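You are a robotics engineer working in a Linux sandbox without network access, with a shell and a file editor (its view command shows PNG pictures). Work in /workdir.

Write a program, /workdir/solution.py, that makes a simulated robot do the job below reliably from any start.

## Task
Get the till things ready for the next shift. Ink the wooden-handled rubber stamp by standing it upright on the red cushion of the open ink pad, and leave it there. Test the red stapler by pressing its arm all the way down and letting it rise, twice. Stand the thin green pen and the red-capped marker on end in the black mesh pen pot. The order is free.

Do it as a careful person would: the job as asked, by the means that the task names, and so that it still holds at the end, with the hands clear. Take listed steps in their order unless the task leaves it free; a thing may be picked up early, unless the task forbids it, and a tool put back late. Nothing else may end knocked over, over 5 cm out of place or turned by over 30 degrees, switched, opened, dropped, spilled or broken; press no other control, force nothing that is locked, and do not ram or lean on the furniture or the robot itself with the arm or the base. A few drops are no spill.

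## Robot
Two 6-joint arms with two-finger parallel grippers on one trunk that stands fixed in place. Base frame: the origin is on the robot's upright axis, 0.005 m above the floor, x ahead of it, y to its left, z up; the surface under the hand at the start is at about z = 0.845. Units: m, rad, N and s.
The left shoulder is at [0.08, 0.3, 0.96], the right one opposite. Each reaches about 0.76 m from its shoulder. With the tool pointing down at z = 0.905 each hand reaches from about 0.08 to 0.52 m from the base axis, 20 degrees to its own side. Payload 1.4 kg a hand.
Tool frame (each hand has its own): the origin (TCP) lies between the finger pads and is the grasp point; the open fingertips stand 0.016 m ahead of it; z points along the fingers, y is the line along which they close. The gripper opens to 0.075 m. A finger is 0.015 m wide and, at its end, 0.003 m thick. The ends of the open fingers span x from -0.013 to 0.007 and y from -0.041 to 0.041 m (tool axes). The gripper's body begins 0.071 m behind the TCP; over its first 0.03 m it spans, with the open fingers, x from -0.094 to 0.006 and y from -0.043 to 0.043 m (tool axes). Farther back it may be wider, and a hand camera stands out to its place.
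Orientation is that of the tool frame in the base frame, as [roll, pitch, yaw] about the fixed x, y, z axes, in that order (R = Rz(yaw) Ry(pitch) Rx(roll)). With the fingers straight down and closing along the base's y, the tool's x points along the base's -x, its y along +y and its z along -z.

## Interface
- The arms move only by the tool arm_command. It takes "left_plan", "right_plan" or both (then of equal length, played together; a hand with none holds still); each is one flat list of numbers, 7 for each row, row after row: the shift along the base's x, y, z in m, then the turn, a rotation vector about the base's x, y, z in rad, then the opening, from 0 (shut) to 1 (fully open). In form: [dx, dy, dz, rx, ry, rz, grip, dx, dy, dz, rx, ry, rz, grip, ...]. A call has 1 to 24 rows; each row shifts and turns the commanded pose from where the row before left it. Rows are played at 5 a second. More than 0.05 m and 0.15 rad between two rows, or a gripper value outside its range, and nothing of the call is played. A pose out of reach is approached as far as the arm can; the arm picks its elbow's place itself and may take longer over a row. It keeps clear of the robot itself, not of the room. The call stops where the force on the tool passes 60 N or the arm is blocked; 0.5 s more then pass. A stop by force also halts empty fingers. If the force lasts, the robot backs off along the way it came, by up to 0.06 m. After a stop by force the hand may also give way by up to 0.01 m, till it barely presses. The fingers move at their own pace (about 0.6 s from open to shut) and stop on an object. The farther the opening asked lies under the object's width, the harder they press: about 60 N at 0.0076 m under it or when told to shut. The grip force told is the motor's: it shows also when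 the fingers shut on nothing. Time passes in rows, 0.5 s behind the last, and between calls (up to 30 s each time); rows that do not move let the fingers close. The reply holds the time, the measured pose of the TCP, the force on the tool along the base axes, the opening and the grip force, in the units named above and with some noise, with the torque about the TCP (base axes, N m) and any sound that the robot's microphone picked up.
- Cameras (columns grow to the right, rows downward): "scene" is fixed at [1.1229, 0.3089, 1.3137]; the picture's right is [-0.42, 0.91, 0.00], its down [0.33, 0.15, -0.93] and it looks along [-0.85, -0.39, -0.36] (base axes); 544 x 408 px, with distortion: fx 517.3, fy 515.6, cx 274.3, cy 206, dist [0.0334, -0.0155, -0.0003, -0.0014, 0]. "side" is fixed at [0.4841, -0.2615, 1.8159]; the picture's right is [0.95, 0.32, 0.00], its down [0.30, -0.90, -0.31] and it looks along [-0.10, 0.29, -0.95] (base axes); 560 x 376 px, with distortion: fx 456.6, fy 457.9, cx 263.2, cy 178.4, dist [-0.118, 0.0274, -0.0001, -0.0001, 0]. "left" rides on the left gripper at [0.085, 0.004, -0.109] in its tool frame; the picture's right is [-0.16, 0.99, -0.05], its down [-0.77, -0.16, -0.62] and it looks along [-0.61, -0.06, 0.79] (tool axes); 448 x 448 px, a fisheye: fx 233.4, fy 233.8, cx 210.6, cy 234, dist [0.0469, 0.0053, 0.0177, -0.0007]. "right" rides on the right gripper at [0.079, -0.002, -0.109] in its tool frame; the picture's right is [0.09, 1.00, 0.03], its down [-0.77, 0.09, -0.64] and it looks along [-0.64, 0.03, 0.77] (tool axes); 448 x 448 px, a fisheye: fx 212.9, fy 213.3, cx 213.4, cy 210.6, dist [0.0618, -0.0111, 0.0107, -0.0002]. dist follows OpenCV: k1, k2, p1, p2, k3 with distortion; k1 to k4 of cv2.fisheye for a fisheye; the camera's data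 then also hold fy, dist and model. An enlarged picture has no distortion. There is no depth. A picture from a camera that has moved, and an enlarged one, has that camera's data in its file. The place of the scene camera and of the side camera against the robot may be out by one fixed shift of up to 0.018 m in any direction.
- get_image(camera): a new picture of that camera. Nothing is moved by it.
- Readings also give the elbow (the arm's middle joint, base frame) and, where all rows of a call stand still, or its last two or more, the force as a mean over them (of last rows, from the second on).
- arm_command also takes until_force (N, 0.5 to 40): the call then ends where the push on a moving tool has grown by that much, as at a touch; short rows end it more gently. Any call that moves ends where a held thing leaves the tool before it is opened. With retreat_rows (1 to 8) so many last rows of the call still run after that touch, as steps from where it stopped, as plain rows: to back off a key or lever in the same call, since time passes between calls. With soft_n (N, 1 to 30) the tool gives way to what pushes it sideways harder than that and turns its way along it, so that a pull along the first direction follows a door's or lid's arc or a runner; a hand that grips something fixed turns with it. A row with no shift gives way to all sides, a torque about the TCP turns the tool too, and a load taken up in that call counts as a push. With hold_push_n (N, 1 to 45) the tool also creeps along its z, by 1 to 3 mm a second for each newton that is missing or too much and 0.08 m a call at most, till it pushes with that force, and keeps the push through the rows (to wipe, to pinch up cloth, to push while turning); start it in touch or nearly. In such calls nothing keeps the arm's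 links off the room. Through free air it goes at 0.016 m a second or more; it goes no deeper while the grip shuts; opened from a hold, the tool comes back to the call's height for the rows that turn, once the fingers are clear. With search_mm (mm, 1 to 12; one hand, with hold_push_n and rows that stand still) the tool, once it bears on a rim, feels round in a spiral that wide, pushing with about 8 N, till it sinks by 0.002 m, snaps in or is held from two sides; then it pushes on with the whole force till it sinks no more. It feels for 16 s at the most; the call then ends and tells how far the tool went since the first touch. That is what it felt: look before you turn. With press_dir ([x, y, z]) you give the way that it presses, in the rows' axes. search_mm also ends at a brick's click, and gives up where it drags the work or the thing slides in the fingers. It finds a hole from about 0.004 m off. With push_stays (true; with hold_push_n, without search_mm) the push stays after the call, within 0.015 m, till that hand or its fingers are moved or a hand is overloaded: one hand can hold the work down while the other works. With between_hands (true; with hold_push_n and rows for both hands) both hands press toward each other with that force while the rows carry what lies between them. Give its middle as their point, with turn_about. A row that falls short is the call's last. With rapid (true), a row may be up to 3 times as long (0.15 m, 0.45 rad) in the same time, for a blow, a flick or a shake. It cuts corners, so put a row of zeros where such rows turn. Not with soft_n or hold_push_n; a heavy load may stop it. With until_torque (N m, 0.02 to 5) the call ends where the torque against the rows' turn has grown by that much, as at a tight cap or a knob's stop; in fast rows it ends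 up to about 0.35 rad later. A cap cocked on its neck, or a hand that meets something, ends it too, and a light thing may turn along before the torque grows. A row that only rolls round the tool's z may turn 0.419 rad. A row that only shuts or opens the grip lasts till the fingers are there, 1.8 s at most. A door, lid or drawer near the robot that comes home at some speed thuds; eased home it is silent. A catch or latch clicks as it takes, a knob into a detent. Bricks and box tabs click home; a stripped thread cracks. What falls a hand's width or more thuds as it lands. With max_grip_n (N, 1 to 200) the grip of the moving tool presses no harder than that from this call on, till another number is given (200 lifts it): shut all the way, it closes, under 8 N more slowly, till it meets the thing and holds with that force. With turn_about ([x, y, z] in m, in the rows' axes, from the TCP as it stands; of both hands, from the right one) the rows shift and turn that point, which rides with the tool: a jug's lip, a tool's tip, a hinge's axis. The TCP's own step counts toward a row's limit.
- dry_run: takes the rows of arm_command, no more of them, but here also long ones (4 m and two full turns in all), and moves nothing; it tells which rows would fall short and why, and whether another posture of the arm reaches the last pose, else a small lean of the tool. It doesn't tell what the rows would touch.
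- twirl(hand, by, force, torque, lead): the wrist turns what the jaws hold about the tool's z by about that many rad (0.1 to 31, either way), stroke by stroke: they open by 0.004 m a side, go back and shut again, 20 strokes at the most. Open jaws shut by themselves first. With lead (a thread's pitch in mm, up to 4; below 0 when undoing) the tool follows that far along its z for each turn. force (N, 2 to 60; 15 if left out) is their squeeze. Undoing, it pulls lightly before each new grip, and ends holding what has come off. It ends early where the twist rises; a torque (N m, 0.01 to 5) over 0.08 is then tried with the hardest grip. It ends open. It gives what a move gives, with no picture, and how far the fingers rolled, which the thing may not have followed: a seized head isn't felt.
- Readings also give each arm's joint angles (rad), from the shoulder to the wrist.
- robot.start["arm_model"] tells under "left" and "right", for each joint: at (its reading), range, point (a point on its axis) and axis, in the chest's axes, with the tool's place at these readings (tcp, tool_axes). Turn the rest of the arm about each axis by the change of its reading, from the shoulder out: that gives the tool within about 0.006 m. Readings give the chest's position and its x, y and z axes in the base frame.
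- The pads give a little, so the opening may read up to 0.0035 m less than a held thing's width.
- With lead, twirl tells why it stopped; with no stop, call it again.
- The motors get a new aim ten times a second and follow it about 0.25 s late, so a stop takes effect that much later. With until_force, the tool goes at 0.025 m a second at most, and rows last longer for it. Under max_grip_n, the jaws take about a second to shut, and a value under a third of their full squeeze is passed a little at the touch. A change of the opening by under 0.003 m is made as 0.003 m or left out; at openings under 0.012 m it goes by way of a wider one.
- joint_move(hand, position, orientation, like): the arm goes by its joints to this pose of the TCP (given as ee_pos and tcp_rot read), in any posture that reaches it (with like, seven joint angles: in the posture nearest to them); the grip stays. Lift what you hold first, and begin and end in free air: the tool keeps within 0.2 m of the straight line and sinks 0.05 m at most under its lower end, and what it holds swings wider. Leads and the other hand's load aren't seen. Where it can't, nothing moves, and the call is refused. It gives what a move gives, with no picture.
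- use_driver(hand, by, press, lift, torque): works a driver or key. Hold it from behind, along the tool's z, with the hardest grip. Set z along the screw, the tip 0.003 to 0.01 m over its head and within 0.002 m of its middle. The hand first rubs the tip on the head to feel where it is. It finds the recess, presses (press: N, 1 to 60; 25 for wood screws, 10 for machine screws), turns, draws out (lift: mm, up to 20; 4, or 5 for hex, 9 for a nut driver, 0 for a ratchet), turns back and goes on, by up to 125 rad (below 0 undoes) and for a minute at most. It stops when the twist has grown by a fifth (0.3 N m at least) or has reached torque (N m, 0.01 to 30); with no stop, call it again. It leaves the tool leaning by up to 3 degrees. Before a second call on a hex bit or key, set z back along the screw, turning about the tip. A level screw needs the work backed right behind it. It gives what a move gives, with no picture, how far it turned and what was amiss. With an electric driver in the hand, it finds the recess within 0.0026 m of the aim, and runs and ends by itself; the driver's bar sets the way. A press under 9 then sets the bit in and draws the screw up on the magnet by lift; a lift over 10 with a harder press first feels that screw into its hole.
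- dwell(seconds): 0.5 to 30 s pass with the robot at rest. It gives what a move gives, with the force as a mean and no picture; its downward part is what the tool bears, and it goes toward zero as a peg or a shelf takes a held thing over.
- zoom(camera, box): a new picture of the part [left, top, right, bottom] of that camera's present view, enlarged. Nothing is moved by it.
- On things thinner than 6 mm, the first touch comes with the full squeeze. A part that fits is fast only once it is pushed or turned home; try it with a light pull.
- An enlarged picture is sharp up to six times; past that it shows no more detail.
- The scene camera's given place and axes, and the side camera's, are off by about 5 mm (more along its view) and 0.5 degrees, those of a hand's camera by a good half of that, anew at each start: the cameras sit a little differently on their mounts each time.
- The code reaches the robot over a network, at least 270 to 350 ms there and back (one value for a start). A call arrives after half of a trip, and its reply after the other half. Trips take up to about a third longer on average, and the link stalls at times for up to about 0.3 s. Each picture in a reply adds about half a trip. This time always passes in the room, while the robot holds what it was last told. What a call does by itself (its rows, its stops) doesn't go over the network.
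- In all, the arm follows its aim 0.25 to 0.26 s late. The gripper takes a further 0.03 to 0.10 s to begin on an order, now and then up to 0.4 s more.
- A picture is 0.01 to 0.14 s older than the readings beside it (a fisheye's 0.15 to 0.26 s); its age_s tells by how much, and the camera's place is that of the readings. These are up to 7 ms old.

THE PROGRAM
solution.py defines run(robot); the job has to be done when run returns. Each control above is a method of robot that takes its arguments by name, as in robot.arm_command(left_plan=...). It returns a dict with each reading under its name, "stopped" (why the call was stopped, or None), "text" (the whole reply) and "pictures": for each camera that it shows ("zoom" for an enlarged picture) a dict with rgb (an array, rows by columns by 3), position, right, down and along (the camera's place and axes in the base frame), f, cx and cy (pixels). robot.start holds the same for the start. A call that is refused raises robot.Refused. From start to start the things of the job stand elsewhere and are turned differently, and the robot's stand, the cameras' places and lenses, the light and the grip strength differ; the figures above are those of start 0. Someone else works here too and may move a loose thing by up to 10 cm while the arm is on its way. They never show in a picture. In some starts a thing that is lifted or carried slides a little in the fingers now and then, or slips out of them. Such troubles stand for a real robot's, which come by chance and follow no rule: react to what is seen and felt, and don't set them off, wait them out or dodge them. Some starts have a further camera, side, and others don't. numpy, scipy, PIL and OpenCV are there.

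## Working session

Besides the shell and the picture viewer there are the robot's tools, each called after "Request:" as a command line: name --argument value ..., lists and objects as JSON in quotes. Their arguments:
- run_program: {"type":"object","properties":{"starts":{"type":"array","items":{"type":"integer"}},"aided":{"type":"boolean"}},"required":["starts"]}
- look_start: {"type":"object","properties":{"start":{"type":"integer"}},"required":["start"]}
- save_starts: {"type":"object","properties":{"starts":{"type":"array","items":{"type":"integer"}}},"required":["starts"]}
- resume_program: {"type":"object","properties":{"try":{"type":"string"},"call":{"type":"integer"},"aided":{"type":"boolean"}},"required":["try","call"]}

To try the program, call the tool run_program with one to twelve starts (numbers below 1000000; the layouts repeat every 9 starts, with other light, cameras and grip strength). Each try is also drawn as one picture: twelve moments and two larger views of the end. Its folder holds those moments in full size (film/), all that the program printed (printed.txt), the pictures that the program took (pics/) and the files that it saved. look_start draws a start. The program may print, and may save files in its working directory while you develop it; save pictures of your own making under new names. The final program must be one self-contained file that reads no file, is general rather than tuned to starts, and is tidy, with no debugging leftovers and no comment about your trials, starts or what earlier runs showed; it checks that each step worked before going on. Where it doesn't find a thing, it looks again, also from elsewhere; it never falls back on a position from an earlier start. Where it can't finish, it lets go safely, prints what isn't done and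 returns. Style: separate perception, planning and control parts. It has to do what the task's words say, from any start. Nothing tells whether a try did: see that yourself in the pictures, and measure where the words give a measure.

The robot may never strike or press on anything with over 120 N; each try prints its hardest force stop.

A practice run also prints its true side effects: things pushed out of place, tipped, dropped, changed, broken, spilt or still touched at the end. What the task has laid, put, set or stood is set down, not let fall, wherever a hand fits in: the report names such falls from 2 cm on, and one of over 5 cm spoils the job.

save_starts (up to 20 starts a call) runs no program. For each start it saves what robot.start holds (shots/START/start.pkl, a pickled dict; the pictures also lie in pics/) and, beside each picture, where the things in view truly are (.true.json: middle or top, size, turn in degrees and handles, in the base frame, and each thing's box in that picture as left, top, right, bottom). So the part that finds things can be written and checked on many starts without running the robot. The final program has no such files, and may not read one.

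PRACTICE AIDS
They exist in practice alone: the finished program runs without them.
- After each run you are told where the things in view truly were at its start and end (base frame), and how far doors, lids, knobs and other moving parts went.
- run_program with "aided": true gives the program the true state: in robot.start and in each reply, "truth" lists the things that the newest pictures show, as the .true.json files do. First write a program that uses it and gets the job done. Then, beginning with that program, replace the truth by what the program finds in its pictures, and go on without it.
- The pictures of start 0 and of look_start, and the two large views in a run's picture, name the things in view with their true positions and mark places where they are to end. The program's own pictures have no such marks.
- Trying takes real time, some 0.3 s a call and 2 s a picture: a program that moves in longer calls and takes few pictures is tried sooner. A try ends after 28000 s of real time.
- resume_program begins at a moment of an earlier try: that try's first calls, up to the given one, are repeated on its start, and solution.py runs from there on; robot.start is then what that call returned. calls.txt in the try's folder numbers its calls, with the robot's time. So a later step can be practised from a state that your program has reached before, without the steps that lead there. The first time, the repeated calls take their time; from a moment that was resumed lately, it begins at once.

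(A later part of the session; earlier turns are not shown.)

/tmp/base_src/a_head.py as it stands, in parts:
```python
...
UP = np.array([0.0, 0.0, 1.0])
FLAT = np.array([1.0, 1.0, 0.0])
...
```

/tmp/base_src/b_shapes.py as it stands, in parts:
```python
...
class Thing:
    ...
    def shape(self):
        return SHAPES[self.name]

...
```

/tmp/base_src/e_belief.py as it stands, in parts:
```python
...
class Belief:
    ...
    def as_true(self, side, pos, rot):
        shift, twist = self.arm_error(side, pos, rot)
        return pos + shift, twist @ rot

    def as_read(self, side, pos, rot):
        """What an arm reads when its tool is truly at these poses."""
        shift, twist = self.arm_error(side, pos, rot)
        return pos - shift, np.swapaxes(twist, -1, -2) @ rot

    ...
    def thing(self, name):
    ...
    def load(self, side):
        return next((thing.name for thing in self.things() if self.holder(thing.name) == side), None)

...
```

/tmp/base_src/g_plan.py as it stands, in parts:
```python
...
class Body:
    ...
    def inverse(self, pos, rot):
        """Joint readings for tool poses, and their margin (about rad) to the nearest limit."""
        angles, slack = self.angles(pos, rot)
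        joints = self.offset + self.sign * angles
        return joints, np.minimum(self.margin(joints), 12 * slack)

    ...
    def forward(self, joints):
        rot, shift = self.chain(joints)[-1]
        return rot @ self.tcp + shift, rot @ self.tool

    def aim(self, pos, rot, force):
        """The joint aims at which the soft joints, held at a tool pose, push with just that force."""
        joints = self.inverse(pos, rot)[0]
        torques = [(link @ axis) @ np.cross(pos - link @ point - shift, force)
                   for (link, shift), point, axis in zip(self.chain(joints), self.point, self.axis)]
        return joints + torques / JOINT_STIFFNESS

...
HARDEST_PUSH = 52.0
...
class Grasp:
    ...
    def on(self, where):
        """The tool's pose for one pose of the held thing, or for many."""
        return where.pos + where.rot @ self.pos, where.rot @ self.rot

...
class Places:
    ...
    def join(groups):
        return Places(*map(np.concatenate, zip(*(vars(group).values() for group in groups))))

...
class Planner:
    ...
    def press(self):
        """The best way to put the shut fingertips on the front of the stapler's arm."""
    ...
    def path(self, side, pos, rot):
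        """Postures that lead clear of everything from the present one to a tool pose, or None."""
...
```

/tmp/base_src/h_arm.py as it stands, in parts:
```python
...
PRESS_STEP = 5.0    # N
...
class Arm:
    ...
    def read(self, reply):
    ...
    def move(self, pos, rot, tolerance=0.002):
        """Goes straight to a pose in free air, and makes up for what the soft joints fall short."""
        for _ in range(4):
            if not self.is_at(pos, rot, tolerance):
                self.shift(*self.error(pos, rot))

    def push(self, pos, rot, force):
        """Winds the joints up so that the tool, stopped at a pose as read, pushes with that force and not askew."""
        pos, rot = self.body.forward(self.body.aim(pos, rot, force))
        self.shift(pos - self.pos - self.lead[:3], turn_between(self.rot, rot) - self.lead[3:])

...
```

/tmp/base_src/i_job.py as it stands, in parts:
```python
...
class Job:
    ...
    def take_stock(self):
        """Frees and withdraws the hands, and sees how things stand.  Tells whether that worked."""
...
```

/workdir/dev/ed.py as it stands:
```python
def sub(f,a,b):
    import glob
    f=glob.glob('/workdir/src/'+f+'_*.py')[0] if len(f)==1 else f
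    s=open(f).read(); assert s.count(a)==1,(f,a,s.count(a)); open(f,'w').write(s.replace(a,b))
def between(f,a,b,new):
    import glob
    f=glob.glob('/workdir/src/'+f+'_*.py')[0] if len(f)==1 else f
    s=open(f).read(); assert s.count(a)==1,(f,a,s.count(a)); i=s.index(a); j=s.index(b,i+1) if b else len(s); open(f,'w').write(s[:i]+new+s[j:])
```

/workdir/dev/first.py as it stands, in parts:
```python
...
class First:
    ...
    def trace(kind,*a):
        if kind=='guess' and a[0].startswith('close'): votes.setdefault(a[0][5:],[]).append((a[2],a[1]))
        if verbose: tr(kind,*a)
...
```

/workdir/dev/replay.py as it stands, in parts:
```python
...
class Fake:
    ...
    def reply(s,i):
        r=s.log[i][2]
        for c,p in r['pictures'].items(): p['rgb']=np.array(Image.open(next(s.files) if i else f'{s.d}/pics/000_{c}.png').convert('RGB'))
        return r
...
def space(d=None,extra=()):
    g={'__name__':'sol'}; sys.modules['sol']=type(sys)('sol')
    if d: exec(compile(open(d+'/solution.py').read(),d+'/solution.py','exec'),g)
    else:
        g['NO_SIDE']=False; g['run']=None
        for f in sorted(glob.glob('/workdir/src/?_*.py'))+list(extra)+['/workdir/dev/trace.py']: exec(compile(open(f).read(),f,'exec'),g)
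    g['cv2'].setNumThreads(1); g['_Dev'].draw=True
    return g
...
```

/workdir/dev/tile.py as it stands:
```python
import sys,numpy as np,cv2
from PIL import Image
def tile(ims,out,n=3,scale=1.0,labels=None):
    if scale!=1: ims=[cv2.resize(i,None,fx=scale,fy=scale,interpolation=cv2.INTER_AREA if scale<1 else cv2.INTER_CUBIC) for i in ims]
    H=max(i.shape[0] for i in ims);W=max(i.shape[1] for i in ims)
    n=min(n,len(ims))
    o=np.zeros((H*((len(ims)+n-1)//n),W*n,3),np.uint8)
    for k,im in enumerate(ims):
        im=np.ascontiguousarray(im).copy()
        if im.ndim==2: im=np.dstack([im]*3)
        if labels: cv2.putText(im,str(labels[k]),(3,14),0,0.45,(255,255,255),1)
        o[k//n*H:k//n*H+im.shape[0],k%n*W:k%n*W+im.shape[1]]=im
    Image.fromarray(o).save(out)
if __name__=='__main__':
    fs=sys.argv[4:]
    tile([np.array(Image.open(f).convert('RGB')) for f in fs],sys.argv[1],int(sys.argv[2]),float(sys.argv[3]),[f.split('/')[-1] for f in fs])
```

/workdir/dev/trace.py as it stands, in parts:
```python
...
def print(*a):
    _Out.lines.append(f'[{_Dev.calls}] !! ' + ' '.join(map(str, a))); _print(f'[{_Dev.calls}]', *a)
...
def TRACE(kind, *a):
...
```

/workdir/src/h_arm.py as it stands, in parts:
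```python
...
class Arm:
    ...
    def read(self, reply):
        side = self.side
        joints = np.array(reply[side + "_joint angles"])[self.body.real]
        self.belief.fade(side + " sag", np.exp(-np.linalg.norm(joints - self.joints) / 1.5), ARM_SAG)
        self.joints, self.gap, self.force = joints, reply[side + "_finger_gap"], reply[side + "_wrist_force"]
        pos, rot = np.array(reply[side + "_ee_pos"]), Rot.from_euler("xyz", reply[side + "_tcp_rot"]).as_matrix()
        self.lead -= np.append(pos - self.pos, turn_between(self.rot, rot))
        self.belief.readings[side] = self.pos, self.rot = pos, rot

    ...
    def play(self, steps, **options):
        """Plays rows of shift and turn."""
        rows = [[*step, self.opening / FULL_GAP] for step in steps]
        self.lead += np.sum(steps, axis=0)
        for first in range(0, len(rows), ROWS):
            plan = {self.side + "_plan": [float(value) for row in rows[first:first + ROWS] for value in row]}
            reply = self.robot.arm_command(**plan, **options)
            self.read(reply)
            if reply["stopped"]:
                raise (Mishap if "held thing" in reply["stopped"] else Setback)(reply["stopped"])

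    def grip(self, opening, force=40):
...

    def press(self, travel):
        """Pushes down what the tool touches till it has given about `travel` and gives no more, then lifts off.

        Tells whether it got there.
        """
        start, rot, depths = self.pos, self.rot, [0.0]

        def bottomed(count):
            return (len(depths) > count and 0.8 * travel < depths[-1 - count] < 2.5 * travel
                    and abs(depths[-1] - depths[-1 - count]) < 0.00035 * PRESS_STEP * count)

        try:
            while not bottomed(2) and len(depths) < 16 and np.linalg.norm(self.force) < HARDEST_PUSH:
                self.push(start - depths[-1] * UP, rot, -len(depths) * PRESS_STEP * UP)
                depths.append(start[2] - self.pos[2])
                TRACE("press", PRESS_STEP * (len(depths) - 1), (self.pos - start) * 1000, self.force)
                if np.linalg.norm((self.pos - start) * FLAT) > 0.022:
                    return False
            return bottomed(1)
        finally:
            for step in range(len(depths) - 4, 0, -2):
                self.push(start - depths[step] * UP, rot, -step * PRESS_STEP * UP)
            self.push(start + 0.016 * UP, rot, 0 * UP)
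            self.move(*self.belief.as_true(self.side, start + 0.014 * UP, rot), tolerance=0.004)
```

View /workdir/dev/v/s.png

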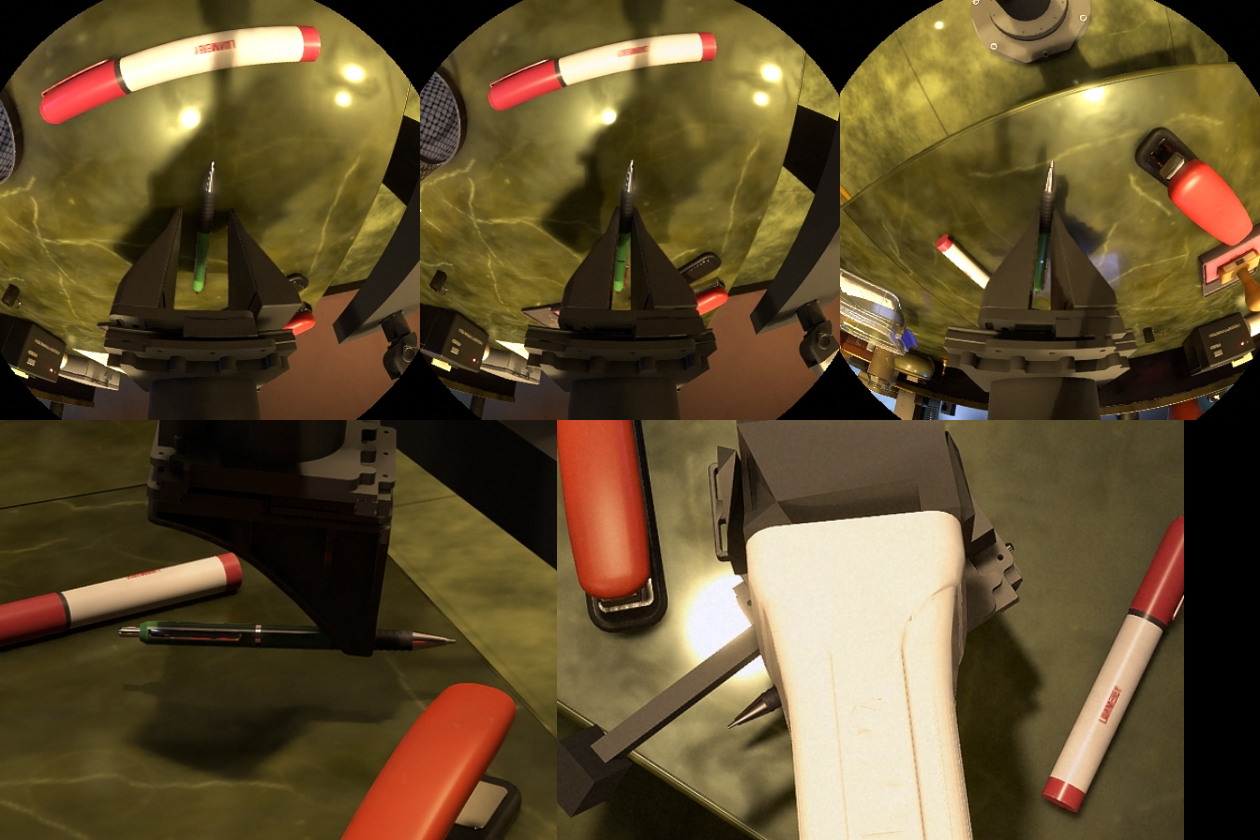

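```bash
cd /workdir && cat src/c_*.py; sed -n 140,330p src/g_*.py
```

```text
# ======================================================================================================
# Perception: pictures
# ======================================================================================================

class View:
    """One picture with its lens and the best known pose of its camera."""

    def __init__(self, camera, picture):
        self.camera, self.lens = camera, picture
        self.told = (np.array(picture["position"], float),
                     Rot.from_matrix(np.stack([picture[k] for k in ("right", "down", "along")], 1)).as_matrix())
        self.pos, self.rot = self.told
        self.levels = [np.asarray(picture["rgb"], np.float32) / 255]
        self.levels += [cv2.GaussianBlur(self.levels[0], (0, 0), 0.42 * 1.5 ** k) for k in range(1, 7)]
        self.height, self.width = self.levels[0].shape[:2]
        self.clear = np.ones((self.height, self.width), np.float32)
        if picture.get("model") == "fisheye":
            row, column = np.indices(self.clear.shape)
            self.clear[np.hypot(column - picture["cx"], row - picture["cy"]) > 0.55 * self.width] = 0

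    def pixels(self, rays):
        """Pixel places of directions given in the camera's axes."""
        lens = self.lens
        x, y, z = np.moveaxis(rays, -1, 0)
        k = lens.get("dist")
        if lens.get("model") == "fisheye":
            off = np.maximum(np.hypot(x, y), 1e-9)
            angle = np.minimum(np.arctan2(off, z), 1.6)
            gain = angle * np.polyval([*k[3::-1], 1], angle ** 2) / off
            x, y = x * gain, y * gain
        else:
            x, y = np.clip([x, y] / np.maximum(z, 1e-3), -3, 3)
            if k is not None:
                r2 = np.minimum(x * x + y * y, 1.0)
                gain = np.polyval([k[4], k[1], k[0], 1], r2)
                x, y = (x * gain + 2 * k[2] * x * y + k[3] * (r2 + 2 * x * x),
                        y * gain + k[2] * (r2 + 2 * y * y) + 2 * k[3] * x * y)
        return np.stack([lens["cx"] + lens["f"] * x, lens["cy"] + lens.get("fy", lens["f"]) * y], -1)

    def project(self, points):
        return self.pixels((np.asarray(points) - self.pos) @ self.rot)

    def shows(self, points):
        column, row = np.moveaxis(np.rint(self.project(points)).astype(int), -1, 0)
        inside = (column >= 0) & (column < self.width) & (row >= 0) & (row < self.height)
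        return inside & (self.clear[row.clip(0, self.height - 1), column.clip(0, self.width - 1)] > 0)

    def grain(self, point):
        """Size of one pixel at a point, in m."""
        return np.linalg.norm(point - self.pos) / self.lens["f"]


def colour_likeness(lab, ground):
    """How well each pixel fits each colour name, from 0 to 1, beside a background of colour `ground`."""
    light, a, b = np.moveaxis(lab, -1, 0)
    hue, chroma = np.arctan2(b, a) / DEG, np.hypot(a, b)
    lit, shade = ramp(light, -16, 26), ramp(chroma, 25, 10)     # colours fade in shadow
    return {
        "red": ramp((a - 0.2 * b) / lit - 0.4 * max(ground[1], 0), 1, 9),
        "green": ramp((-a - 0.1 * b) / lit + 0.5 * ground[1], 2, 9),
        "white": ramp(light - 0.5 * ground[0], -2, 24) * ramp(np.abs(a), 26, 16) * ramp(chroma - 0.5 * light, 14, 4),
        "wood": ramp(chroma / (light + 8), 0.18, 0.36) * ramp(hue + shade * 30, 32, 46) * ramp(hue, 102, 90),
        "black": ramp(chroma - 0.5 * np.hypot(*ground[1:]), 20, 10) * ramp(light - ground[0], 24, 10),
        "dark": np.ones_like(light),
        "plain": np.ones_like(light),
    }


# How L, a and b may change on leaving a piece, for the colours where that is known.
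OUTWARD_STEPS = {"red": [(0, -1, 0), (0.4, -0.8, 0)], "green": [(0, 1, 0), (0.2, 0.7, 0.5)],
                 "white": [(-1, 0, 0), (0.2, 0, 0.6)], "dark": [(1, 0, 0.6)]}


def sample(image, pixels):
    """Values of an image between its pixels, for a two-dimensional array of places."""
    return cv2.remap(image, pixels.astype(np.float32), None, cv2.INTER_LINEAR)


def saturate(strength):
    return strength ** 2 / (strength ** 2 + 1.3 ** 2)


class Patch:
    """A square, undistorted cut-out of a view, aimed at a point and `grain` metres to the pixel there."""

    def __init__(self, view, aim, radius, grain):
        self.view, self.grain = view, grain
        self.half = int(np.ceil(radius / grain))
        ahead = (aim - view.pos) @ view.rot
        self.focal = np.linalg.norm(ahead) / grain
        across = unit(np.cross([0, 1, 0], ahead))
        self.frame = np.stack([across, np.cross(unit(ahead), across), unit(ahead)], 1)
        row, column = np.indices((2 * self.half + 1,) * 2)
        source = view.pixels(self.rays(np.stack([column, row], -1))).astype(np.float32)
        level = int(np.clip(np.rint(np.log(grain / view.grain(aim)) / np.log(1.5)), 0, len(view.levels) - 1))
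        self.rgb = cv2.remap(view.levels[level], source, None, cv2.INTER_LINEAR, borderMode=cv2.BORDER_REPLICATE)
        self.clear = cv2.remap(view.clear, source, None, cv2.INTER_NEAREST)
        self.lab = cv2.GaussianBlur(cv2.cvtColor(self.rgb, cv2.COLOR_RGB2Lab), (0, 0), 0.7)
        self.slopes = [cv2.Scharr(self.lab, -1, 1 - k, k) / 32 for k in (0, 1)]
        self.likeness = colour_likeness(self.lab, np.median(self.lab[::3, ::3].reshape(-1, 3), axis=0))
        self.maps = {}

    def rays(self, pixels):
        """Directions, in the camera's axes, of patch pixels."""
        flat = (pixels - self.half) / self.focal
        return np.concatenate([flat, np.ones_like(flat[..., :1])], -1) @ self.frame.T

    def project(self, points):
        local = (points - self.view.pos) @ self.view.rot @ self.frame
        return self.half + self.focal * local[..., :2] / np.maximum(local[..., 2:], 0.01)

    def outline(self, thing, spacing):
        """Evenly spaced samples of the visible outline: body points, pixels, outward normals, colours."""
        hulls = []
        for colour, body in thing.shape.parts:
            world = thing.place(body)
            pixels = self.project(world).astype(np.float32)
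            order = cv2.convexHull(pixels, returnPoints=False)[:, 0]
            order = np.append(order, order[0])
            sides = np.diff(pixels[order], axis=0)
            hulls.append((colour, body[order], pixels[order], unit(sides[:, ::-1] * [1, -1]),
                          np.linalg.norm(sides, axis=1), world.mean(0)))
        found = []
        for index, (colour, body, _, normals, lengths, middle) in enumerate(hulls):
            run = np.append(0, np.cumsum(lengths))
            count = max(int(run[-1] * self.grain / spacing), 4)
            at = (np.arange(count) + 0.5) * run[-1] / count
            side = np.searchsorted(run, at).clip(1, len(lengths)) - 1
            share = ((at - run[side]) / np.maximum(lengths[side], 1e-9))[:, None]
            points = body[side] + share * (body[side + 1] - body[side])
            pixels, keep = self.project(thing.place(points)), np.full(count, colour != "unused")
            for other, (colour2, _, corners2, normals2, _, middle2) in enumerate(hulls):
                in_front = (middle2 - middle) @ ((middle + middle2) / 2 - self.view.pos) < 0
                if other != index and not thing.shape.see_through and (colour2 in (colour, "unused") or in_front):
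                    outside = (pixels @ normals2.T - (corners2[:-1] * normals2).sum(1)).max(1)
                    keep &= outside > 0.0003 / self.grain
            found.append((points[keep], pixels[keep], normals[side][keep], np.full(keep.sum(), colour)))
        return [np.concatenate(column) for column in zip(*found)]

    def hide(self, solids):
        """Marks what convex solids cover, unless they stand well behind the point aimed at."""
        for points in solids:
            local = (points - self.view.pos) @ self.view.rot @ self.frame
            if 0.01 < local[:, 2].mean() < self.focal * self.grain + 0.03:
                pixels = self.project(points).clip(-5000, 5000).astype(np.int32)
                cv2.fillConvexPoly(self.clear, cv2.convexHull(pixels), 0)

    def edge_strength(self, colour, pixels, normals, smear=(0,)):
        """How clearly a piece of that colour ends at these places, facing the way of the normals."""
        along = normals[..., ::-1] * [1, -1]
        dx, dy = (np.mean([sample(slope, pixels + k * along) for k in smear], 0) for slope in self.slopes)
        across = dx * normals[..., :1] + dy * normals[..., 1:]
        squared = (across ** 2).sum(-1)
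        facing = squared / ((dx ** 2 + dy ** 2).sum(-1) + 1e-6)
        if colour in OUTWARD_STEPS:
            step = (across @ np.float32(OUTWARD_STEPS[colour]).T).max(-1, initial=0)
        else:
            step = np.sqrt(squared) * (1.6 if colour == "black" else 1.0)
        return step * facing ** 4, sample(self.likeness[colour], pixels - 1.7 * normals)

    def evidence_map(self, colour, direction):
        """Evidence at each pixel for an edge facing one of sixteen ways, widened by a pixel."""
        if (colour, direction) not in self.maps:
            normal = np.array([np.cos(direction * np.pi / 8), np.sin(direction * np.pi / 8)], np.float32)
            pixels = np.stack(np.indices(self.clear.shape, np.float32)[::-1], -1)
            strength, likeness = self.edge_strength(colour, pixels, normal)
            sharp = (saturate(strength) * likeness).astype(np.float32)
            wide = 0.3 * sharp + 0.7 * cv2.dilate(sharp, np.ones((3, 3)))
            self.maps[colour, direction] = np.pad(np.where(self.clear > 0, wide, 0.2), self.half)
        return self.maps[colour, direction]

    def slide(self, thing, reach):
        """Slides the thing's outline over the patch; gives the best score and its shift in pixels."""
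        _, pixels, normals, colours = self.outline(thing, max(0.004, 2.5 * self.grain))
        n = min(int(np.ceil(reach / self.grain)), self.half)
        directions = np.rint(np.arctan2(normals[:, 1], normals[:, 0]) * 8 / np.pi).astype(int) % 16
        places = np.rint(pixels).astype(int).clip(0, 2 * self.half) + self.half
        weights = np.where(colours == "plain", 0.4, 1.0)
        total = np.zeros((2 * n + 1,) * 2, np.float32)
        for (x, y), direction, colour, weight in zip(places, directions, colours, weights):
            total += weight * self.evidence_map(colour, direction)[y - n:y + n + 1, x - n:x + n + 1]
        row, column = np.unravel_index(total.argmax(), total.shape)
        return total.max() / max(weights.sum(), 1), np.array([column - n, row - n], float)

    def edges(self, thing, window):
        """Seeks the thing's edges within `window` pixels of its outline."""
        spacing = max(0.002, 1.5 * self.grain)
        points, pixels, normals, colours = self.outline(thing, spacing)
        steps = np.arange(-window - 0.5, window + 0.51, 0.25)
        offsets, evidence = np.zeros(len(points)), np.zeros(len(points))
        for colour in set(colours):
            own = colours == colour
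            strength, likeness = self.edge_strength(
                colour, pixels[own, None] + steps[:, None] * normals[own, None], normals[own, None], (-1.5, 0, 1.5))
            peak = np.pad((strength[:, 1:-1] >= strength[:, :-2]) & (strength[:, 1:-1] > strength[:, 2:]),
                          ((0, 0), (1, 1)))
            best = (peak * np.sqrt(strength) * likeness / (1 + (steps / window) ** 2)).argmax(1)
            offsets[own] = steps[best]
            evidence[own] = (peak * saturate(strength) * likeness)[np.arange(own.sum()), best]
        weights = np.where(colours == "plain", 0.4, 1.0)
        seen = weights * (sample(self.clear, pixels[None])[0] > 0.99)
        light, total = sample(self.lab, pixels[None])[0, :, 0], max(seen.sum(), 1)
        whole = max(weights.sum(), 2.8 * thing.shape.radius / spacing)
        return Edges(points, self.planes(pixels + offsets[:, None] * normals, normals), evidence * seen,
                     evidence @ seen / total, total / whole, ramp(light, 6, 24) @ seen / total)

    def planes(self, pixels, normals):
        """Normals, in the camera's axes, of the planes through the lens and these bits of edge."""
        return unit(np.cross(self.rays(pixels), self.rays(pixels + normals[:, ::-1] * [1, -1])))


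@dataclass
class Edges:
    """Points of a thing, each with the plane through the lens in which it was seen."""
    points: np.ndarray
    planes: np.ndarray
    weights: np.ndarray
    support: float = 0.0    # how much of the outline in sight the picture bears out
    seen: float = 0.0       # how much of the outline is in sight
    lit: float = 0.0        # how much of that is out of deep shadow

    def to_things(self, points):
        """Distance from points to the nearest thing; the pot counts as a tube."""
        nearest = np.full(points.shape[:-1], 1.0)
        for thing in self.things:
            local = (points - thing.pos) @ thing.rot / thing.size
            for middle, half, corner in thing.shape.bulk:
                beyond = np.abs(local - middle) - half + [corner, corner, 0]
                level = (np.linalg.norm(np.maximum(beyond[..., :2], 0), axis=-1)
                         + np.minimum(beyond[..., :2].max(-1), 0) - corner)
                level = np.abs(level + 0.0015) - 0.0015 if thing.name == "pot" else level
                distance = (np.hypot(np.maximum(level, 0), np.maximum(beyond[..., 2], 0))
                            + np.minimum(np.maximum(level, beyond[..., 2]), 0))
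                nearest = np.minimum(nearest, distance * thing.size)
        for *middle, radius in self.other_hand:
            nearest = np.minimum(nearest, np.linalg.norm(points - middle, axis=-1) - radius)
        return nearest

    def around(self, thing):
        """The room between a thing and the others."""
        balls = thing_balls(thing)
        return (self.to_things(balls[:, :3]) - balls[:, 3]).min()

    def clearances(self, pos, rot, balls):
        """For balls fixed to the tool: room to the things, room to the counter, and depth in unknown ground."""
        points = pos[:, None] + balls[:, :3] @ np.swapaxes(rot, -1, -2)
        height = points[..., 2] - balls[:, 3] - self.counter
        unknown = np.minimum(outside(self.seen_area, points) + balls[:, 3] - 0.04, 0.11 - height)
        return self.to_things(points) - balls[:, 3], height, np.maximum(unknown, 0)


def shortfall(have, wanted):
    return np.maximum(1 - have / wanted, 0) ** 2


# ======================================================================================================
# Planning: grasps, placements and paths
# ======================================================================================================

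HOVER = 0.04                    # height of the tool over a grasp, before and after it
DETOUR = 1.5                    # cost of setting a thing down on the way to take it anew
PEN_WIDTHS = {"pen": 0.009, "marker": 0.0175}
KNOB, KNOB_WIDTH = 0.06 * UP, 0.03
# Where the stamp's block can be held: a point in it, the axis along which the fingers close, and its width there.
BLOCK_HOLDS = [*(((0, y, 0.01), 0, 0.062) for y in (-0.008, 0, 0.008)),
               *(((x, 0, 0.01), 1, 0.032) for x in (-0.02, 0.02)),
               *(((x, y, 0.009), 2, 0.017) for x in (-0.023, 0.023) for y in (-0.007, 0.007))]
STAPLER_PRESS = np.array([-0.053, 0, 0.056])
STAPLER_TRAVEL = 0.018
HARDEST_PUSH = 52.0
# Where an idle hand waits and where it looks from: degrees inward of straight ahead, and reach.
PARKED, NEAR_LOOKOUT, FAR_LOOKOUT = (-4, 0.32), (20, 0.34), (38, 0.41)


@dataclass
class Grasp:
    """A tool pose in a thing's frame."""
    pos: np.ndarray
    rot: np.ndarray
    width: float            # of the thing between the fingers
    cost: float = 0.0
    skew: float = 0.0       # the fingers come down turned by this much, and turn the thing as they shut
    slack: float = 0.025    # how much wider than the thing they open

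    @property
    def open_gap(self):
        return min((self.width + self.slack + 0.014 * abs(np.sin(self.skew))) / np.cos(self.skew), FULL_GAP)

    @property
    def release_gap(self):
        return min(self.width + max(0.017, self.width), FULL_GAP)

    def on(self, where):
        """The tool's pose for one pose of the held thing, or for many."""
        return where.pos + where.rot @ self.pos, where.rot @ self.rot

    def swung(self, thing, share=1.0):
        """A resting thing as the shutting fingers turn it."""
        return thing.turned(turn(share * self.skew * UP), thing.pos + thing.rot @ (self.pos + self.rot @ TIP))

    def onto(self, thing):
        """The tool's pose for taking a resting thing."""
        return self.on(self.swung(thing))


@dataclass
class Places:
    """Poses to set a thing down in."""
    pos: np.ndarray
    rot: np.ndarray
    lift: np.ndarray        # the way up from there
    beyond: np.ndarray      # how much lower the hand may feel for the ground
    cost: np.ndarray

    def __getitem__(self, index):
        return Places(*(column[index] for column in vars(self).values()))

    @staticmethod
    def of(rows):
        return Places(*map(np.array, zip(*rows)))

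    @staticmethod
    def join(groups):
        return Places(*map(np.concatenate, zip(*(vars(group).values() for group in groups))))

    def dearer(self, extra):
        return replace(self, cost=self.cost + extra)


@dataclass
class Plan:
    cost: float
    side: str
    grasp: Grasp
    stopovers: Places = None    # where the thing may be laid down for a better grasp; None: straight to its goal


def pen_grasps(pen, to_stand):
    """Grasps across a lying pen, with the fingertips on the counter: near an end to stand it up, else any."""
    slants, tilts, offsets = [(0, bank) for bank in (0, -8, 8)], range(-35, 31, 5), (-0.044, 0.044)
    if not to_stand:
        slants += [(0, bank) for bank in (-16, 16, -23, 23)] + [(skew, 0) for skew in (-15, 15, -30, 30, -45, 45)]
        tilts, offsets = range(-45, 46, 5), (-0.052, -0.035, 0, 0.035, 0.052)
    grasps, depth = [], pen.rot.T @ UP * (TIP_RADIUS - pen.shape.rest * pen.size)
    for way, (skew, bank), tilt, offset in itertools.product((1, -1), slants, tilts, offsets):
        ahead = way * unit(pen.rot[:, 0] * FLAT)
        upright = np.stack([ahead, np.cross(ahead, UP), -UP], 1)
        rot = pen.rot.T @ turn(bank * DEG * ahead) @ upright @ turn([0, tilt * DEG, 0])
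        cost = abs(bank / 10) ** 1.7 + abs(skew) / 15 + 0.25 * (tilt / 30) ** 2 + 0.7 * (abs(offset) > 0.05)
        pos = depth + [offset * pen.size, 0, 0] - rot @ TIP
        grasps.append(Grasp(pos, rot, PEN_WIDTHS[pen.name] * pen.size, cost, skew * DEG))
        if not to_stand:
            grasps.append(replace(grasps[-1], cost=cost + 1.5, slack=0.012))
    return grasps


def knob_holds(pitches):
    """Tool orientations that close across the stamp's handle, each with its cost."""
    return [(tool_rot(heading * DEG, pitch * DEG) @ turn(roll * DEG * UP), 0.04 * abs(roll))
            for heading, pitch, roll in itertools.product(range(0, 360, 10), pitches, (0, -20, 20))]


def tipped_stamp_grasps(stamp):
    """Grasps on the knob or the block of a stamp that has fallen over."""
    holds = [(KNOB, KNOB_WIDTH, *hold) for hold in knob_holds(range(-135, 136, 10))]
    for (point, axis, width), way, angle in itertools.product(BLOCK_HOLDS, (1, -1), range(0, 360, 8)):
        holds.append((point, width, np.roll(np.diag([way, way, 1]), axis - 1, 0) @ turn([0, angle * DEG, 0]), 0.6))
    body, grasps = thing_balls(stamp)[:, None], []
    for point, width, rot, cost in holds:
        grasp = Grasp(stamp.size * np.array(point) - rot @ [-0.001, 0, 0.007], rot, stamp.size * width, cost)
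        shut, wide = (carried(np.vstack(fingers(gap)), *grasp.on(stamp)) for gap in (width + 0.012, grasp.open_gap))
        to_body = np.linalg.norm(shut[:, :3] - body[..., :3], axis=-1) - shut[:, 3] - body[..., 3]
        if to_body.min() > 0 and (wide[:, 2] - wide[:, 3]).min() > (body[..., 2] - body[..., 3]).min() + 0.002:
            grasps.append(grasp)
    return grasps


def grasps_for(thing, to_stand=True):
    if thing.name in PENS:
        return pen_grasps(thing, to_stand)
    if is_tipped(thing):
        return tipped_stamp_grasps(thing)
    return [Grasp(KNOB * thing.size - rot @ [-0.004, 0, 0], rot, KNOB_WIDTH * thing.size, cost, slack=FULL_GAP)
            for rot, cost in knob_holds(range(10, 76, 5))]


def cushion_places(pad):
    return Places.of((pad.place(CUSHION), turn(pad.yaw * UP + (half + off) * DEG * UP), 0.022 * UP, 0.01, abs(off) / 16)
                     for half in (0, 180) for off in (0, -6, 6, -12, 12))


def pot_places(pen, pot, down, room):
    """Poses of a pen in the pot with its end `down` (1 or -1 along its x) on the floor."""
    half, radius = pen.shape.points[:, 0].max() * pen.size, pen.shape.rest * pen.size
    steps = np.arange(-0.027, 0.028, 0.003)
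    feet = pot.pos + [(x, y, POT_FLOOR) for x in steps for y in steps if np.hypot(x, y) < 0.029]
    rows = []
    for lean, bearing in [(0, 0)] + list(itertools.product((7, 14, 20), range(0, 360, 45))):
        axis = turn(bearing * DEG * UP) @ turn([0, lean * DEG, 0]) @ UP
        free = room.to_things(feet[:, None] + np.linspace(0.005, 0.13, 14)[:, None] * axis).min(1) - radius
        foot, cost = feet[free.argmax()], 0.02 * lean + 2.5 * shortfall(free.max(), 0.022)
        rows += [(foot + (half + short) * axis, turn(spin * DEG * axis) @ frame_along(-down * axis),
                  axis * (POT_RIM * pot.size + 0.02 - short) / axis[2], 0.006 - short, cost + 120 * short)
                 for spin in range(0, 360, 12) for short in (0, 0.008)]
    return Places.of(rows)


class Planner:
    def __init__(self, belief, arms):
        self.belief, self.arms = belief, arms
        self.footprints = np.zeros((0, 3))      # where things were seen to rest: that much is surely counter
        self.failed = {name: [] for name in SHAPES}
```

```bash
cd /workdir && python - <<'EOF'
import sys; sys.path.insert(0,'/workdir/dev')
from replay import *
import cv2
f=Fake('runs/029_start305'); g=space()
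for i in range(1,179): r=f.reply(i)
im=r['pictures']['zoom']['rgb']; print(im.shape)
lab=cv2.GaussianBlur(cv2.cvtColor(np.float32(im)/255,cv2.COLOR_RGB2Lab),(0,0),1.2)
k=im.shape[0]/420; ground=np.median(lab.reshape(-1,3),0); print(ground)
like=g['colour_likeness'](lab,ground)['green']
for x in (160,200,240,280):
    print(x,' | '.join(' '.join(f'{v:.0f}' for v in lab[int(y*k),int(x*k)])+f' ({like[int(y*k),int(x*k)]:.1f})' for y in range(195,240,4)))
EOF
sed -n 330,461p src/g_*.py; cat dev/layouts.py
```

```text
(410, 544, 3)
[21.119 -0.275 20.181]
160 17 -0 18 (0.0) | 21 -2 21 (0.0) | 17 -6 15 (0.5) | 25 -1 11 (0.0) | 19 4 -3 (0.0) | 5 9 2 (0.0) | 9 0 7 (0.0) | 3 -1 4 (0.0) | 21 -1 20 (0.0) | 22 -1 22 (0.0) | 23 -1 23 (0.0) | 21 -1 22 (0.0)
200 19 -0 21 (0.0) | 22 -0 22 (0.0) | 18 -3 16 (0.0) | 18 -1 11 (0.0) | 19 1 8 (0.0) | 4 2 2 (0.0) | 17 18 14 (0.0) | 2 -0 2 (0.0) | 13 -1 12 (0.0) | 17 -1 18 (0.0) | 18 -1 19 (0.0) | 18 -1 19 (0.0)
240 16 2 20 (0.0) | 16 2 19 (0.0) | 18 -2 17 (0.0) | 14 -1 11 (0.0) | 28 1 12 (0.0) | 11 2 6 (0.0) | 9 3 7 (0.0) | 2 -1 3 (0.0) | 9 -1 8 (0.0) | 20 -0 19 (0.0) | 18 -1 19 (0.0) | 19 -0 19 (0.0)
280 16 -0 17 (0.0) | 16 -1 18 (0.0) | 16 -2 17 (0.0) | 12 -1 10 (0.0) | 22 1 10 (0.0) | 4 -1 3 (0.0) | 2 -1 2 (0.0) | 3 -1 3 (0.0) | 4 -1 4 (0.0) | 19 -1 19 (0.0) | 19 -1 20 (0.0) | 19 -0 19 (0.0)
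        self.failed = {name: [] for name in SHAPES}
        self.random = np.random.default_rng(0)

    def note_footprints(self):
        points = np.vstack([self.footprints] + [thing.place(thing.shape.points) for thing in self.belief.things()])
        if len(points):
            self.footprints = points[cv2.convexHull(np.float32(points[:, :2]), returnPoints=False)[:, 0]]

    def room(self, side, *but):
        other = self.arms[SIDES[side == "left"]]
        pos, rot = self.belief.hand(other.side)
        hand = [(-0.02, 0, -0.04, 0.07), (-0.044, 0, -0.11, 0.1), (-0.044, 0, -0.2, 0.1), (*other.body.camera, 0.04)]
        balls = [(*(pos + rot @ point), radius) for *point, radius in hand]
        seen = np.vstack([self.footprints, *(0.7 * arm.body.base for arm in self.arms.values()), [0.3, 0, 0]])
        return Room(self.belief.counter, self.belief.things(*but), seen, balls)

    def joints(self, side, pos, rot):
        return self.arms[side].body.inverse(*self.belief.as_read(side, pos, rot))

    def pose_costs(self, side, pos, rot, lift, gap, room):
        """Cost of working at each of many tool poses and of coming straight down to it; inf if impossible."""
        costs = np.full(len(pos), np.inf)
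        able = np.flatnonzero(self.arms[side].body.inverse(pos, rot)[1] > -0.25)
        if not len(able):
            return costs
        lift = np.broadcast_to(lift, pos.shape)
        margin = np.min([self.joints(side, pos[able] + k * lift[able], rot[able])[1] for k in (0, 1)], 0)
        able, margin = able[margin > 0.03], margin[margin > 0.03]
        balls = np.vstack(self.arms[side].body.pieces(gap))
        tips = balls[:, 2] > -0.015
        to_things, height, unknown = room.clearances(pos[able], rot[able], balls)
        free = np.minimum(to_things + 0.006 * tips, np.where(tips, 1, height + 0.004)).min(1)
        tight = 4 * shortfall(free, 0.03) + 16 * shortfall(free, 0.01) + 12 * unknown.max(1)
        costs[able] = np.where(free > 0.004, 2 * shortfall(margin, 0.2) + tight, np.inf)
        return costs

    def grasp_costs(self, side, thing, grasps, room):
        pos, rot = map(np.array, zip(*(grasp.onto(thing) for grasp in grasps)))
        costs = np.array([grasp.cost + self.grudge(side, thing.name, grasp) for grasp in grasps])
        gaps = np.array([grasp.open_gap for grasp in grasps])
        for gap in set(gaps):
            costs[gaps == gap] += self.pose_costs(side, pos[gaps == gap], rot[gaps == gap], HOVER * UP, gap, room)
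        needed = min(room.around(thing) - 0.0005, 0.005)
        for k in np.flatnonzero(costs < np.inf):
            if grasps[k].skew and min(room.around(grasps[k].swung(thing, share / 4)) for share in range(1, 5)) < needed:
                costs[k] = np.inf
        return costs

    def grudge(self, side, name, grasp):
        """Extra cost of a grasp that is like some which have failed."""
        return sum(0.4 + np.exp(-np.sum((grasp.rot - plan.grasp.rot) ** 2) / 0.1)
                   for plan in self.failed[name] if plan.side == side)

    def place_costs(self, side, grasp, places, room):
        return self.pose_costs(side, *grasp.on(places), places.lift, grasp.release_gap, room) + places.cost

    def goals(self, thing, room):
        """A function that gives the poses in which the thing may end when held by a certain grasp."""
        if thing.name == "stamp":
            places = cushion_places(self.belief.thing("pad"))
            return lambda grasp: places
        ends = {down: pot_places(thing, self.belief.thing("pot"), down, room) for down in (1, -1)}
        return lambda grasp: ends[-1 if (grasp.pos + 0.01 * grasp.rot[:, 2])[0] > 0 else 1]

    def free_spots(self, thing, room, rest):
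        """Free places on the counter for a thing that is tilted as in orientation `rest`."""
        low, high = self.footprints.min(0), self.footprints.max(0)
        height = room.counter + max(-(thing.shape.points @ rest[2]).min(), 0) * thing.size
        grid = np.array([(x, y, height) for x in np.arange(low[0], high[0], 0.02)
                         for y in np.arange(low[1], high[1], 0.02)])
        grid = grid[outside(self.footprints, grid) < 0]
        rots = turn(np.arange(0, 360, 15)[:, None] * DEG * UP) @ rest
        pos, rots = np.repeat(grid, len(rots), 0), np.tile(rots, (len(grid), 1, 1))
        balls = thing_balls(replace(thing, pos=np.zeros(3), rot=np.eye(3)))
        points = pos[:, None] + balls[:, :3] @ np.swapaxes(rots, 1, 2)
        free = (room.to_things(points) - balls[:, 3]).min(1)
        cost = 2 * np.linalg.norm(pos - thing.pos, axis=1) + shortfall(free, 0.04)
        good = (free > 0.018) & (outside(self.footprints, points).max(1) < 0.025)
        return Places(pos, rots, np.tile(0.025 * UP, (len(pos), 1)), np.full(len(pos), 0.01), cost)[good]

    def refuges(self, side, name):
        """Places on the counter for a held thing that cannot go to its goal; the flatter it lies, the better."""
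        thing, room = self.belief.thing(name), self.room(side, name)
        if name == "stamp":
            rests = [(turn([angle * DEG, 0, 0]), abs(angle) / 30) for angle in (0, -90, 90)]
        else:
            rests = [(turn([0, angle * DEG, 0]), abs(angle) / 6) for angle in range(-60, 61, 20)]
        return Places.join(self.free_spots(thing, room, rest).dearer(cost) for rest, cost in rests)

    def stopovers(self, thing, rest):
        """For each way round, the best places to set a thing down in orientation `rest` and take it on to its goal."""
        spots = self.free_spots(thing, self.room("right", thing.name), rest)
        onward, grasps = np.full(len(spots.cost), np.inf), grasps_for(replace(thing, rot=rest))
        for side in SIDES:
            room = self.room(side, thing.name)
            goals = self.goals(thing, room)
            rated = [(grasp.cost + self.place_costs(side, grasp, goals(grasp), room).min(), grasp)
                     for grasp in grasps if grasp.cost < 0.35]
            for cost, grasp in sorted((pair for pair in rated if pair[0] < np.inf), key=lambda pair: pair[0])[:40]:
                again = self.pose_costs(side, *grasp.on(spots), HOVER * UP, grasp.open_gap, room)
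                onward = np.minimum(onward, cost + again)
        spots = spots.dearer(onward)[np.argsort(onward + spots.cost)]
        ways = np.unique(spots.rot, axis=0, return_inverse=True)[1].ravel()
        return spots[[k for way in set(ways) for k in np.flatnonzero(ways == way)[:30]]]

    def fetch(self, name):
        """The best way to pick a thing up: for its goal at once, or for a stopover from which that is easier."""
        thing, plans = self.belief.thing(name), []
        rooms, grasps = {side: self.room(side, name) for side in SIDES}, grasps_for(thing)
        for side, room in rooms.items():
            goals = self.goals(thing, room)
            plans += [Plan(cost + self.place_costs(side, grasp, goals(grasp), room).min(), side, grasp)
                      for grasp, cost in zip(grasps, self.grasp_costs(side, thing, grasps, room)) if cost < np.inf]
        if all(plan.cost > DETOUR for plan in plans):
            rolls = (0, -90, 90) if is_tipped(thing) else (0,)
            spots = Places.join(self.stopovers(thing, turn([roll * DEG, 0, 0])) for roll in rolls)
            grasps = grasps_for(thing, to_stand=False)
            for side, room in rooms.items():
                costs = self.grasp_costs(side, thing, grasps, room)
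                for k in np.argsort(costs)[:min(np.isfinite(costs).sum(), 80)]:
                    onward = self.place_costs(side, grasps[k], spots, room).min(initial=np.inf)
                    plans.append(Plan(DETOUR + costs[k] + onward, side, grasps[k], spots))
        return min((plan for plan in plans if plan.cost < np.inf), key=lambda plan: plan.cost, default=None)

    def placement(self, plan, name, grasp):
        """The best pose to set a thing down in, as it now sits in the hand."""
        side, room = plan.side, self.room(plan.side, name)
        places = plan.stopovers or self.goals(self.belief.thing(name), room)(grasp)
        swing = Rot.from_matrix(grasp.on(places)[1] @ self.belief.hand(side)[1].T).magnitude()
        costs = self.place_costs(side, grasp, places, room) + 0.3 * np.minimum(swing, 0.5)
        return places[costs.argmin()] if costs.min() < np.inf else None

"""layouts.py RUN seed n: plans for made-up layouts."""
import sys; sys.path.insert(0,'/workdir/dev')
from replay import *
import time
d=sys.argv[1]; g=space(); g['TRACE']=lambda *a:None
job=g['Job'](Fake(d)); job.take_stock(); B=job.belief; rng=np.random.default_rng(int(sys.argv[2])); U=rng.uniform
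T0={t.name:t for t in B.things()}; D=np.pi/180
print({n:round(t.yaw/D) for n,t in T0.items()})
R={'stamp':((0,0),(0,0),(-112,-70)),'pad':((-.105,-.03),(.125,.18),(-110,-70)),'stapler':((-.205,-.13),(-.035,.1),(-60,70)),'pen':((-.17,-.12),(-.135,-.04),(-110,-70)),'marker':((-.175,-.115),(-.245,-.175),(-25,25)),'pot':((-.012,.035),(-.25,-.19),(0,0))}
t0=time.time(); k=0
while time.time()-t0<500 and k<int(sys.argv[3]):
    a=np.array([U(.53,.70),U(-.13,.13)])
    for n,(x,y,w) in R.items():
        B.put(g['replace'](T0[n],pos=np.array([*(a+[U(*x),U(*y)]),T0[n].pos[2]]),rot=g['turn']([0,0,U(*w)*D+(np.pi if n=='stapler' and FLIP else 0)]) if (FLIP:=False) else g['turn']([0,0,U(*w)*D+(np.pi*(n=='stapler'))])),g['spread'](1,1,1,1))
    P=job.planner; P.footprints=np.zeros((0,3)); P.note_footprints()
    if min(P.room('right',n).around(B.thing(n)) for n in ('pen','marker','stamp'))<0.012: continue
    k+=1; out=[]
    for n in ('stapler','stamp','pen','marker'):
        p=P.press() if n=='stapler' else P.fetch(n)
        out.append(f"{n} "+("NONE" if p is None else f"{p.cost:.1f}{p.side[0]}{'*' if p.stopovers else ''}"))
        if n=='stamp': B.put(g['replace'](T0[n],pos=B.thing('pad').place(g['CUSHION']),rot=B.thing('pad').rot),g['spread'](1,1,1,1))
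        if n=='pen': B.forget('pen')
    print(a.round(2),'pad',B.thing('pad').pos[:2].round(2),'pot',B.thing('pot').pos[:2].round(2),*out,flush=True)
```

```bash
cd /workdir && cat > dev/p.py <<'EOF'
from ed import *
sub('h','''        self.joints, self.gap, self.force = joints, reply[side + "_finger_gap"], reply[side + "_wrist_force"]
''','''        self.joints, self.gap, self.force = joints, reply[side + "_finger_gap"], reply[side + "_wrist_force"]
        self.thud = "thud" in reply["text"]
''')
sub('h','''            if reply["stopped"]:
''','''            if reply["stopped"]:
                self.lead[:] = 0
''')
between('h','    def press(self, travel):',None,'''    def press(self, travel):
        """Pushes down what the tool touches till it has given about `travel` and gives no more, then lifts off.

        Tells whether that end stop was felt or heard.
        """
        start, rot, depths, heard = self.pos, self.rot, [0.0], False

        def bottomed(count):
            return (len(depths) > count and 0.8 * travel < depths[-1 - count] < 2.8 * travel
                    and abs(depths[-1] - depths[-1 - count]) <= (0.0005 if heard else 0.00035) * PRESS_STEP * count)

        try:
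            while not bottomed(1 if heard else 2) and len(depths) < 16 and np.linalg.norm(self.force) < HARDEST_PUSH:
                self.push(start - depths[-1] * UP, rot, -len(depths) * PRESS_STEP * UP)
                if np.linalg.norm((self.pos - start) * FLAT) > 0.022:
                    break
                depths.append(start[2] - self.pos[2])
                heard |= self.thud
                TRACE("press", PRESS_STEP * (len(depths) - 1), (self.pos - start) * 1000, self.force)
            for step in range(len(depths) - 4, 0, -2):
                self.push(start - depths[step] * UP, rot, -step * PRESS_STEP * UP)
        except Setback:     # The robot has ended the push by itself.
            heard |= self.thud
        self.push(start + 0.016 * UP, rot, 0 * UP)
        self.move(*self.belief.as_true(self.side, start + 0.014 * UP, rot), tolerance=0.004)
        return bottomed(0 if heard else 1)
''')
EOF
(cd dev && python p.py) && cat > dev/windup.py <<'EOF'
"""windup.py RUN...: wind-up of the chosen press and of the other ones."""
import sys; sys.path.insert(0,'/workdir/dev')
from replay import *
for d in sys.argv[1:]:
    g=space(); g['TRACE']=lambda *a:None
    job=g['Job'](Fake(d))
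    try: job.take_stock()
    except End as e: pass
    P=job.planner; B=job.belief; plans=[]
    def mn(x,*a,**k):
        if 'default' in k: plans.extend(x)
        return min(x,*a,**k)
    g['min']=mn; best=P.press(); del g['min']
    def w(p):
        body=job.arms[p.side].body; pos,rot=p.grasp.on(B.thing('stapler')); pos,rot=B.as_read(p.side,pos-[0,0,.03],rot)
        a=body.aim(pos,rot,np.array([0,0,-45.])); q,r=body.forward(a); j=body.inverse(pos,rot)
        return np.linalg.norm(q-pos),np.linalg.norm(g['turn_between'](r,rot)),(a-j[0])[3:5].round(2),np.degrees(np.arccos(-rot[2,2])),j[1]
    f=lambda p:"%s c%.2f g%.2f %.3f %.2f %s tilt %.0f m %.2f"%(p.side[0],p.cost,p.grasp.cost,*w(p))
    print(d[5:],'L',int(d.split('start')[1])%9,f(best),' || ',f(min((p for p in plans if p.cost<best.cost+0.5),key=lambda p:w(p)[0])),flush=True)
EOF
ls -d runs/025_* runs/029_start304 | timeout 560 xargs -P2 -n1 python dev/windup.py; python - <<'EOF'
import pickle,glob,re
# thuds outside the pressing steps
for d in sorted(glob.glob('/workdir/runs/02[5-9]_*')+glob.glob('/workdir/runs/032_*')):
    try: L=pickle.load(open(d+'/log.pkl','rb'))
    except Exception: continue
    P={int(m[1]) for m in re.finditer(r'\[(\d+) t\d+\] press ',open(d+'/trace.txt').read())}
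    o=[(i,bool(x[2].get('stopped'))) for i,x in enumerate(L) if 'thud' in x[2]['text'] and i not in P]
    if o: print(d[14:],o,max(P,default=0))
print([k for k in L[0][2]])
EOF
```

```text
025_start101 L 2 l c0.01 g0.01 0.121 0.32 [-0.03 -0.  ] tilt 9 m 0.55  ||  l c0.15 g0.09 0.115 0.24 [-0.1 -0. ] tilt 5 m 0.44
025_start100 L 1 r c0.06 g0.04 0.154 0.46 [ 0.05 -0.09] tilt 12 m 0.48  ||  r c0.16 g0.01 0.149 0.42 [0.03 0.  ] tilt 12 m 0.46
025_start103 L 4 r c0.09 g0.08 0.158 0.46 [0.04 0.15] tilt 10 m 0.48  ||  r c0.42 g0.01 0.148 0.38 [-0.01  0.01] tilt 10 m 0.43
025_start102 L 3 l c0.05 g0.04 0.146 0.41 [ 0.02 -0.09] tilt 10 m 0.48  ||  l c0.09 g0.01 0.142 0.37 [-0.01  0.  ] tilt 10 m 0.46
025_start104 L 5 l c0.01 g0.01 0.104 0.30 [-0.02  0.01] tilt 9 m 0.63  ||  l c0.28 g0.25 0.095 0.13 [-0.17  0.01] tilt 1 m 0.44
025_start105 L 6 l c0.03 g0.02 0.140 0.36 [-0.02  0.06] tilt 9 m 0.47  ||  l c0.04 g0.01 0.139 0.35 [-0.02  0.01] tilt 9 m 0.46
025_start107 L 8 l c0.01 g0.01 0.130 0.38 [ 0.02 -0.02] tilt 12 m 0.58  ||  l c0.01 g0.01 0.122 0.30 [-0.06 -0.02] tilt 8 m 0.47
025_start106 L 7 l c0.22 g0.22 0.188 0.62 [0.17 0.18] tilt 15 m 0.53  ||  l c0.31 g0.16 0.178 0.56 [ 0.13 -0.14] tilt 15 m 0.48
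029_start304 L 7 l c0.21 g0.16 0.180 0.57 [0.14 0.14] tilt 15 m 0.49  ||  l c0.26 g0.16 0.179 0.57 [ 0.13 -0.14] tilt 15 m 0.49
025_start108 L 0 l c0.01 g0.01 0.100 0.27 [-0.05  0.02] tilt 8 m 0.61  ||  l c0.09 g0.09 0.094 0.19 [-0.12  0.02] tilt 4 m 0.52
032_start301 [(48, False), (93, False), (136, False)] 0
032_start303 [(47, False), (94, False), (138, False)] 0
032_start304 [(47, False), (89, False), (123, False)] 0
['stopped', 'text', 't', 'left_ee_pos', 'left_tcp_rot', 'left_wrist_force', 'left_torque', 'left_finger_gap', 'left_gripper_force', 'left_joint angles', 'left_elbow', 'right_ee_pos', 'right_tcp_rot', 'right_wrist_force', 'right_torque', 'right_finger_gap', 'right_gripper_force', 'right_joint angles', 'right_elbow', 'chest position', 'chest axes', 'truth', 'pictures', 'arm_model']
```

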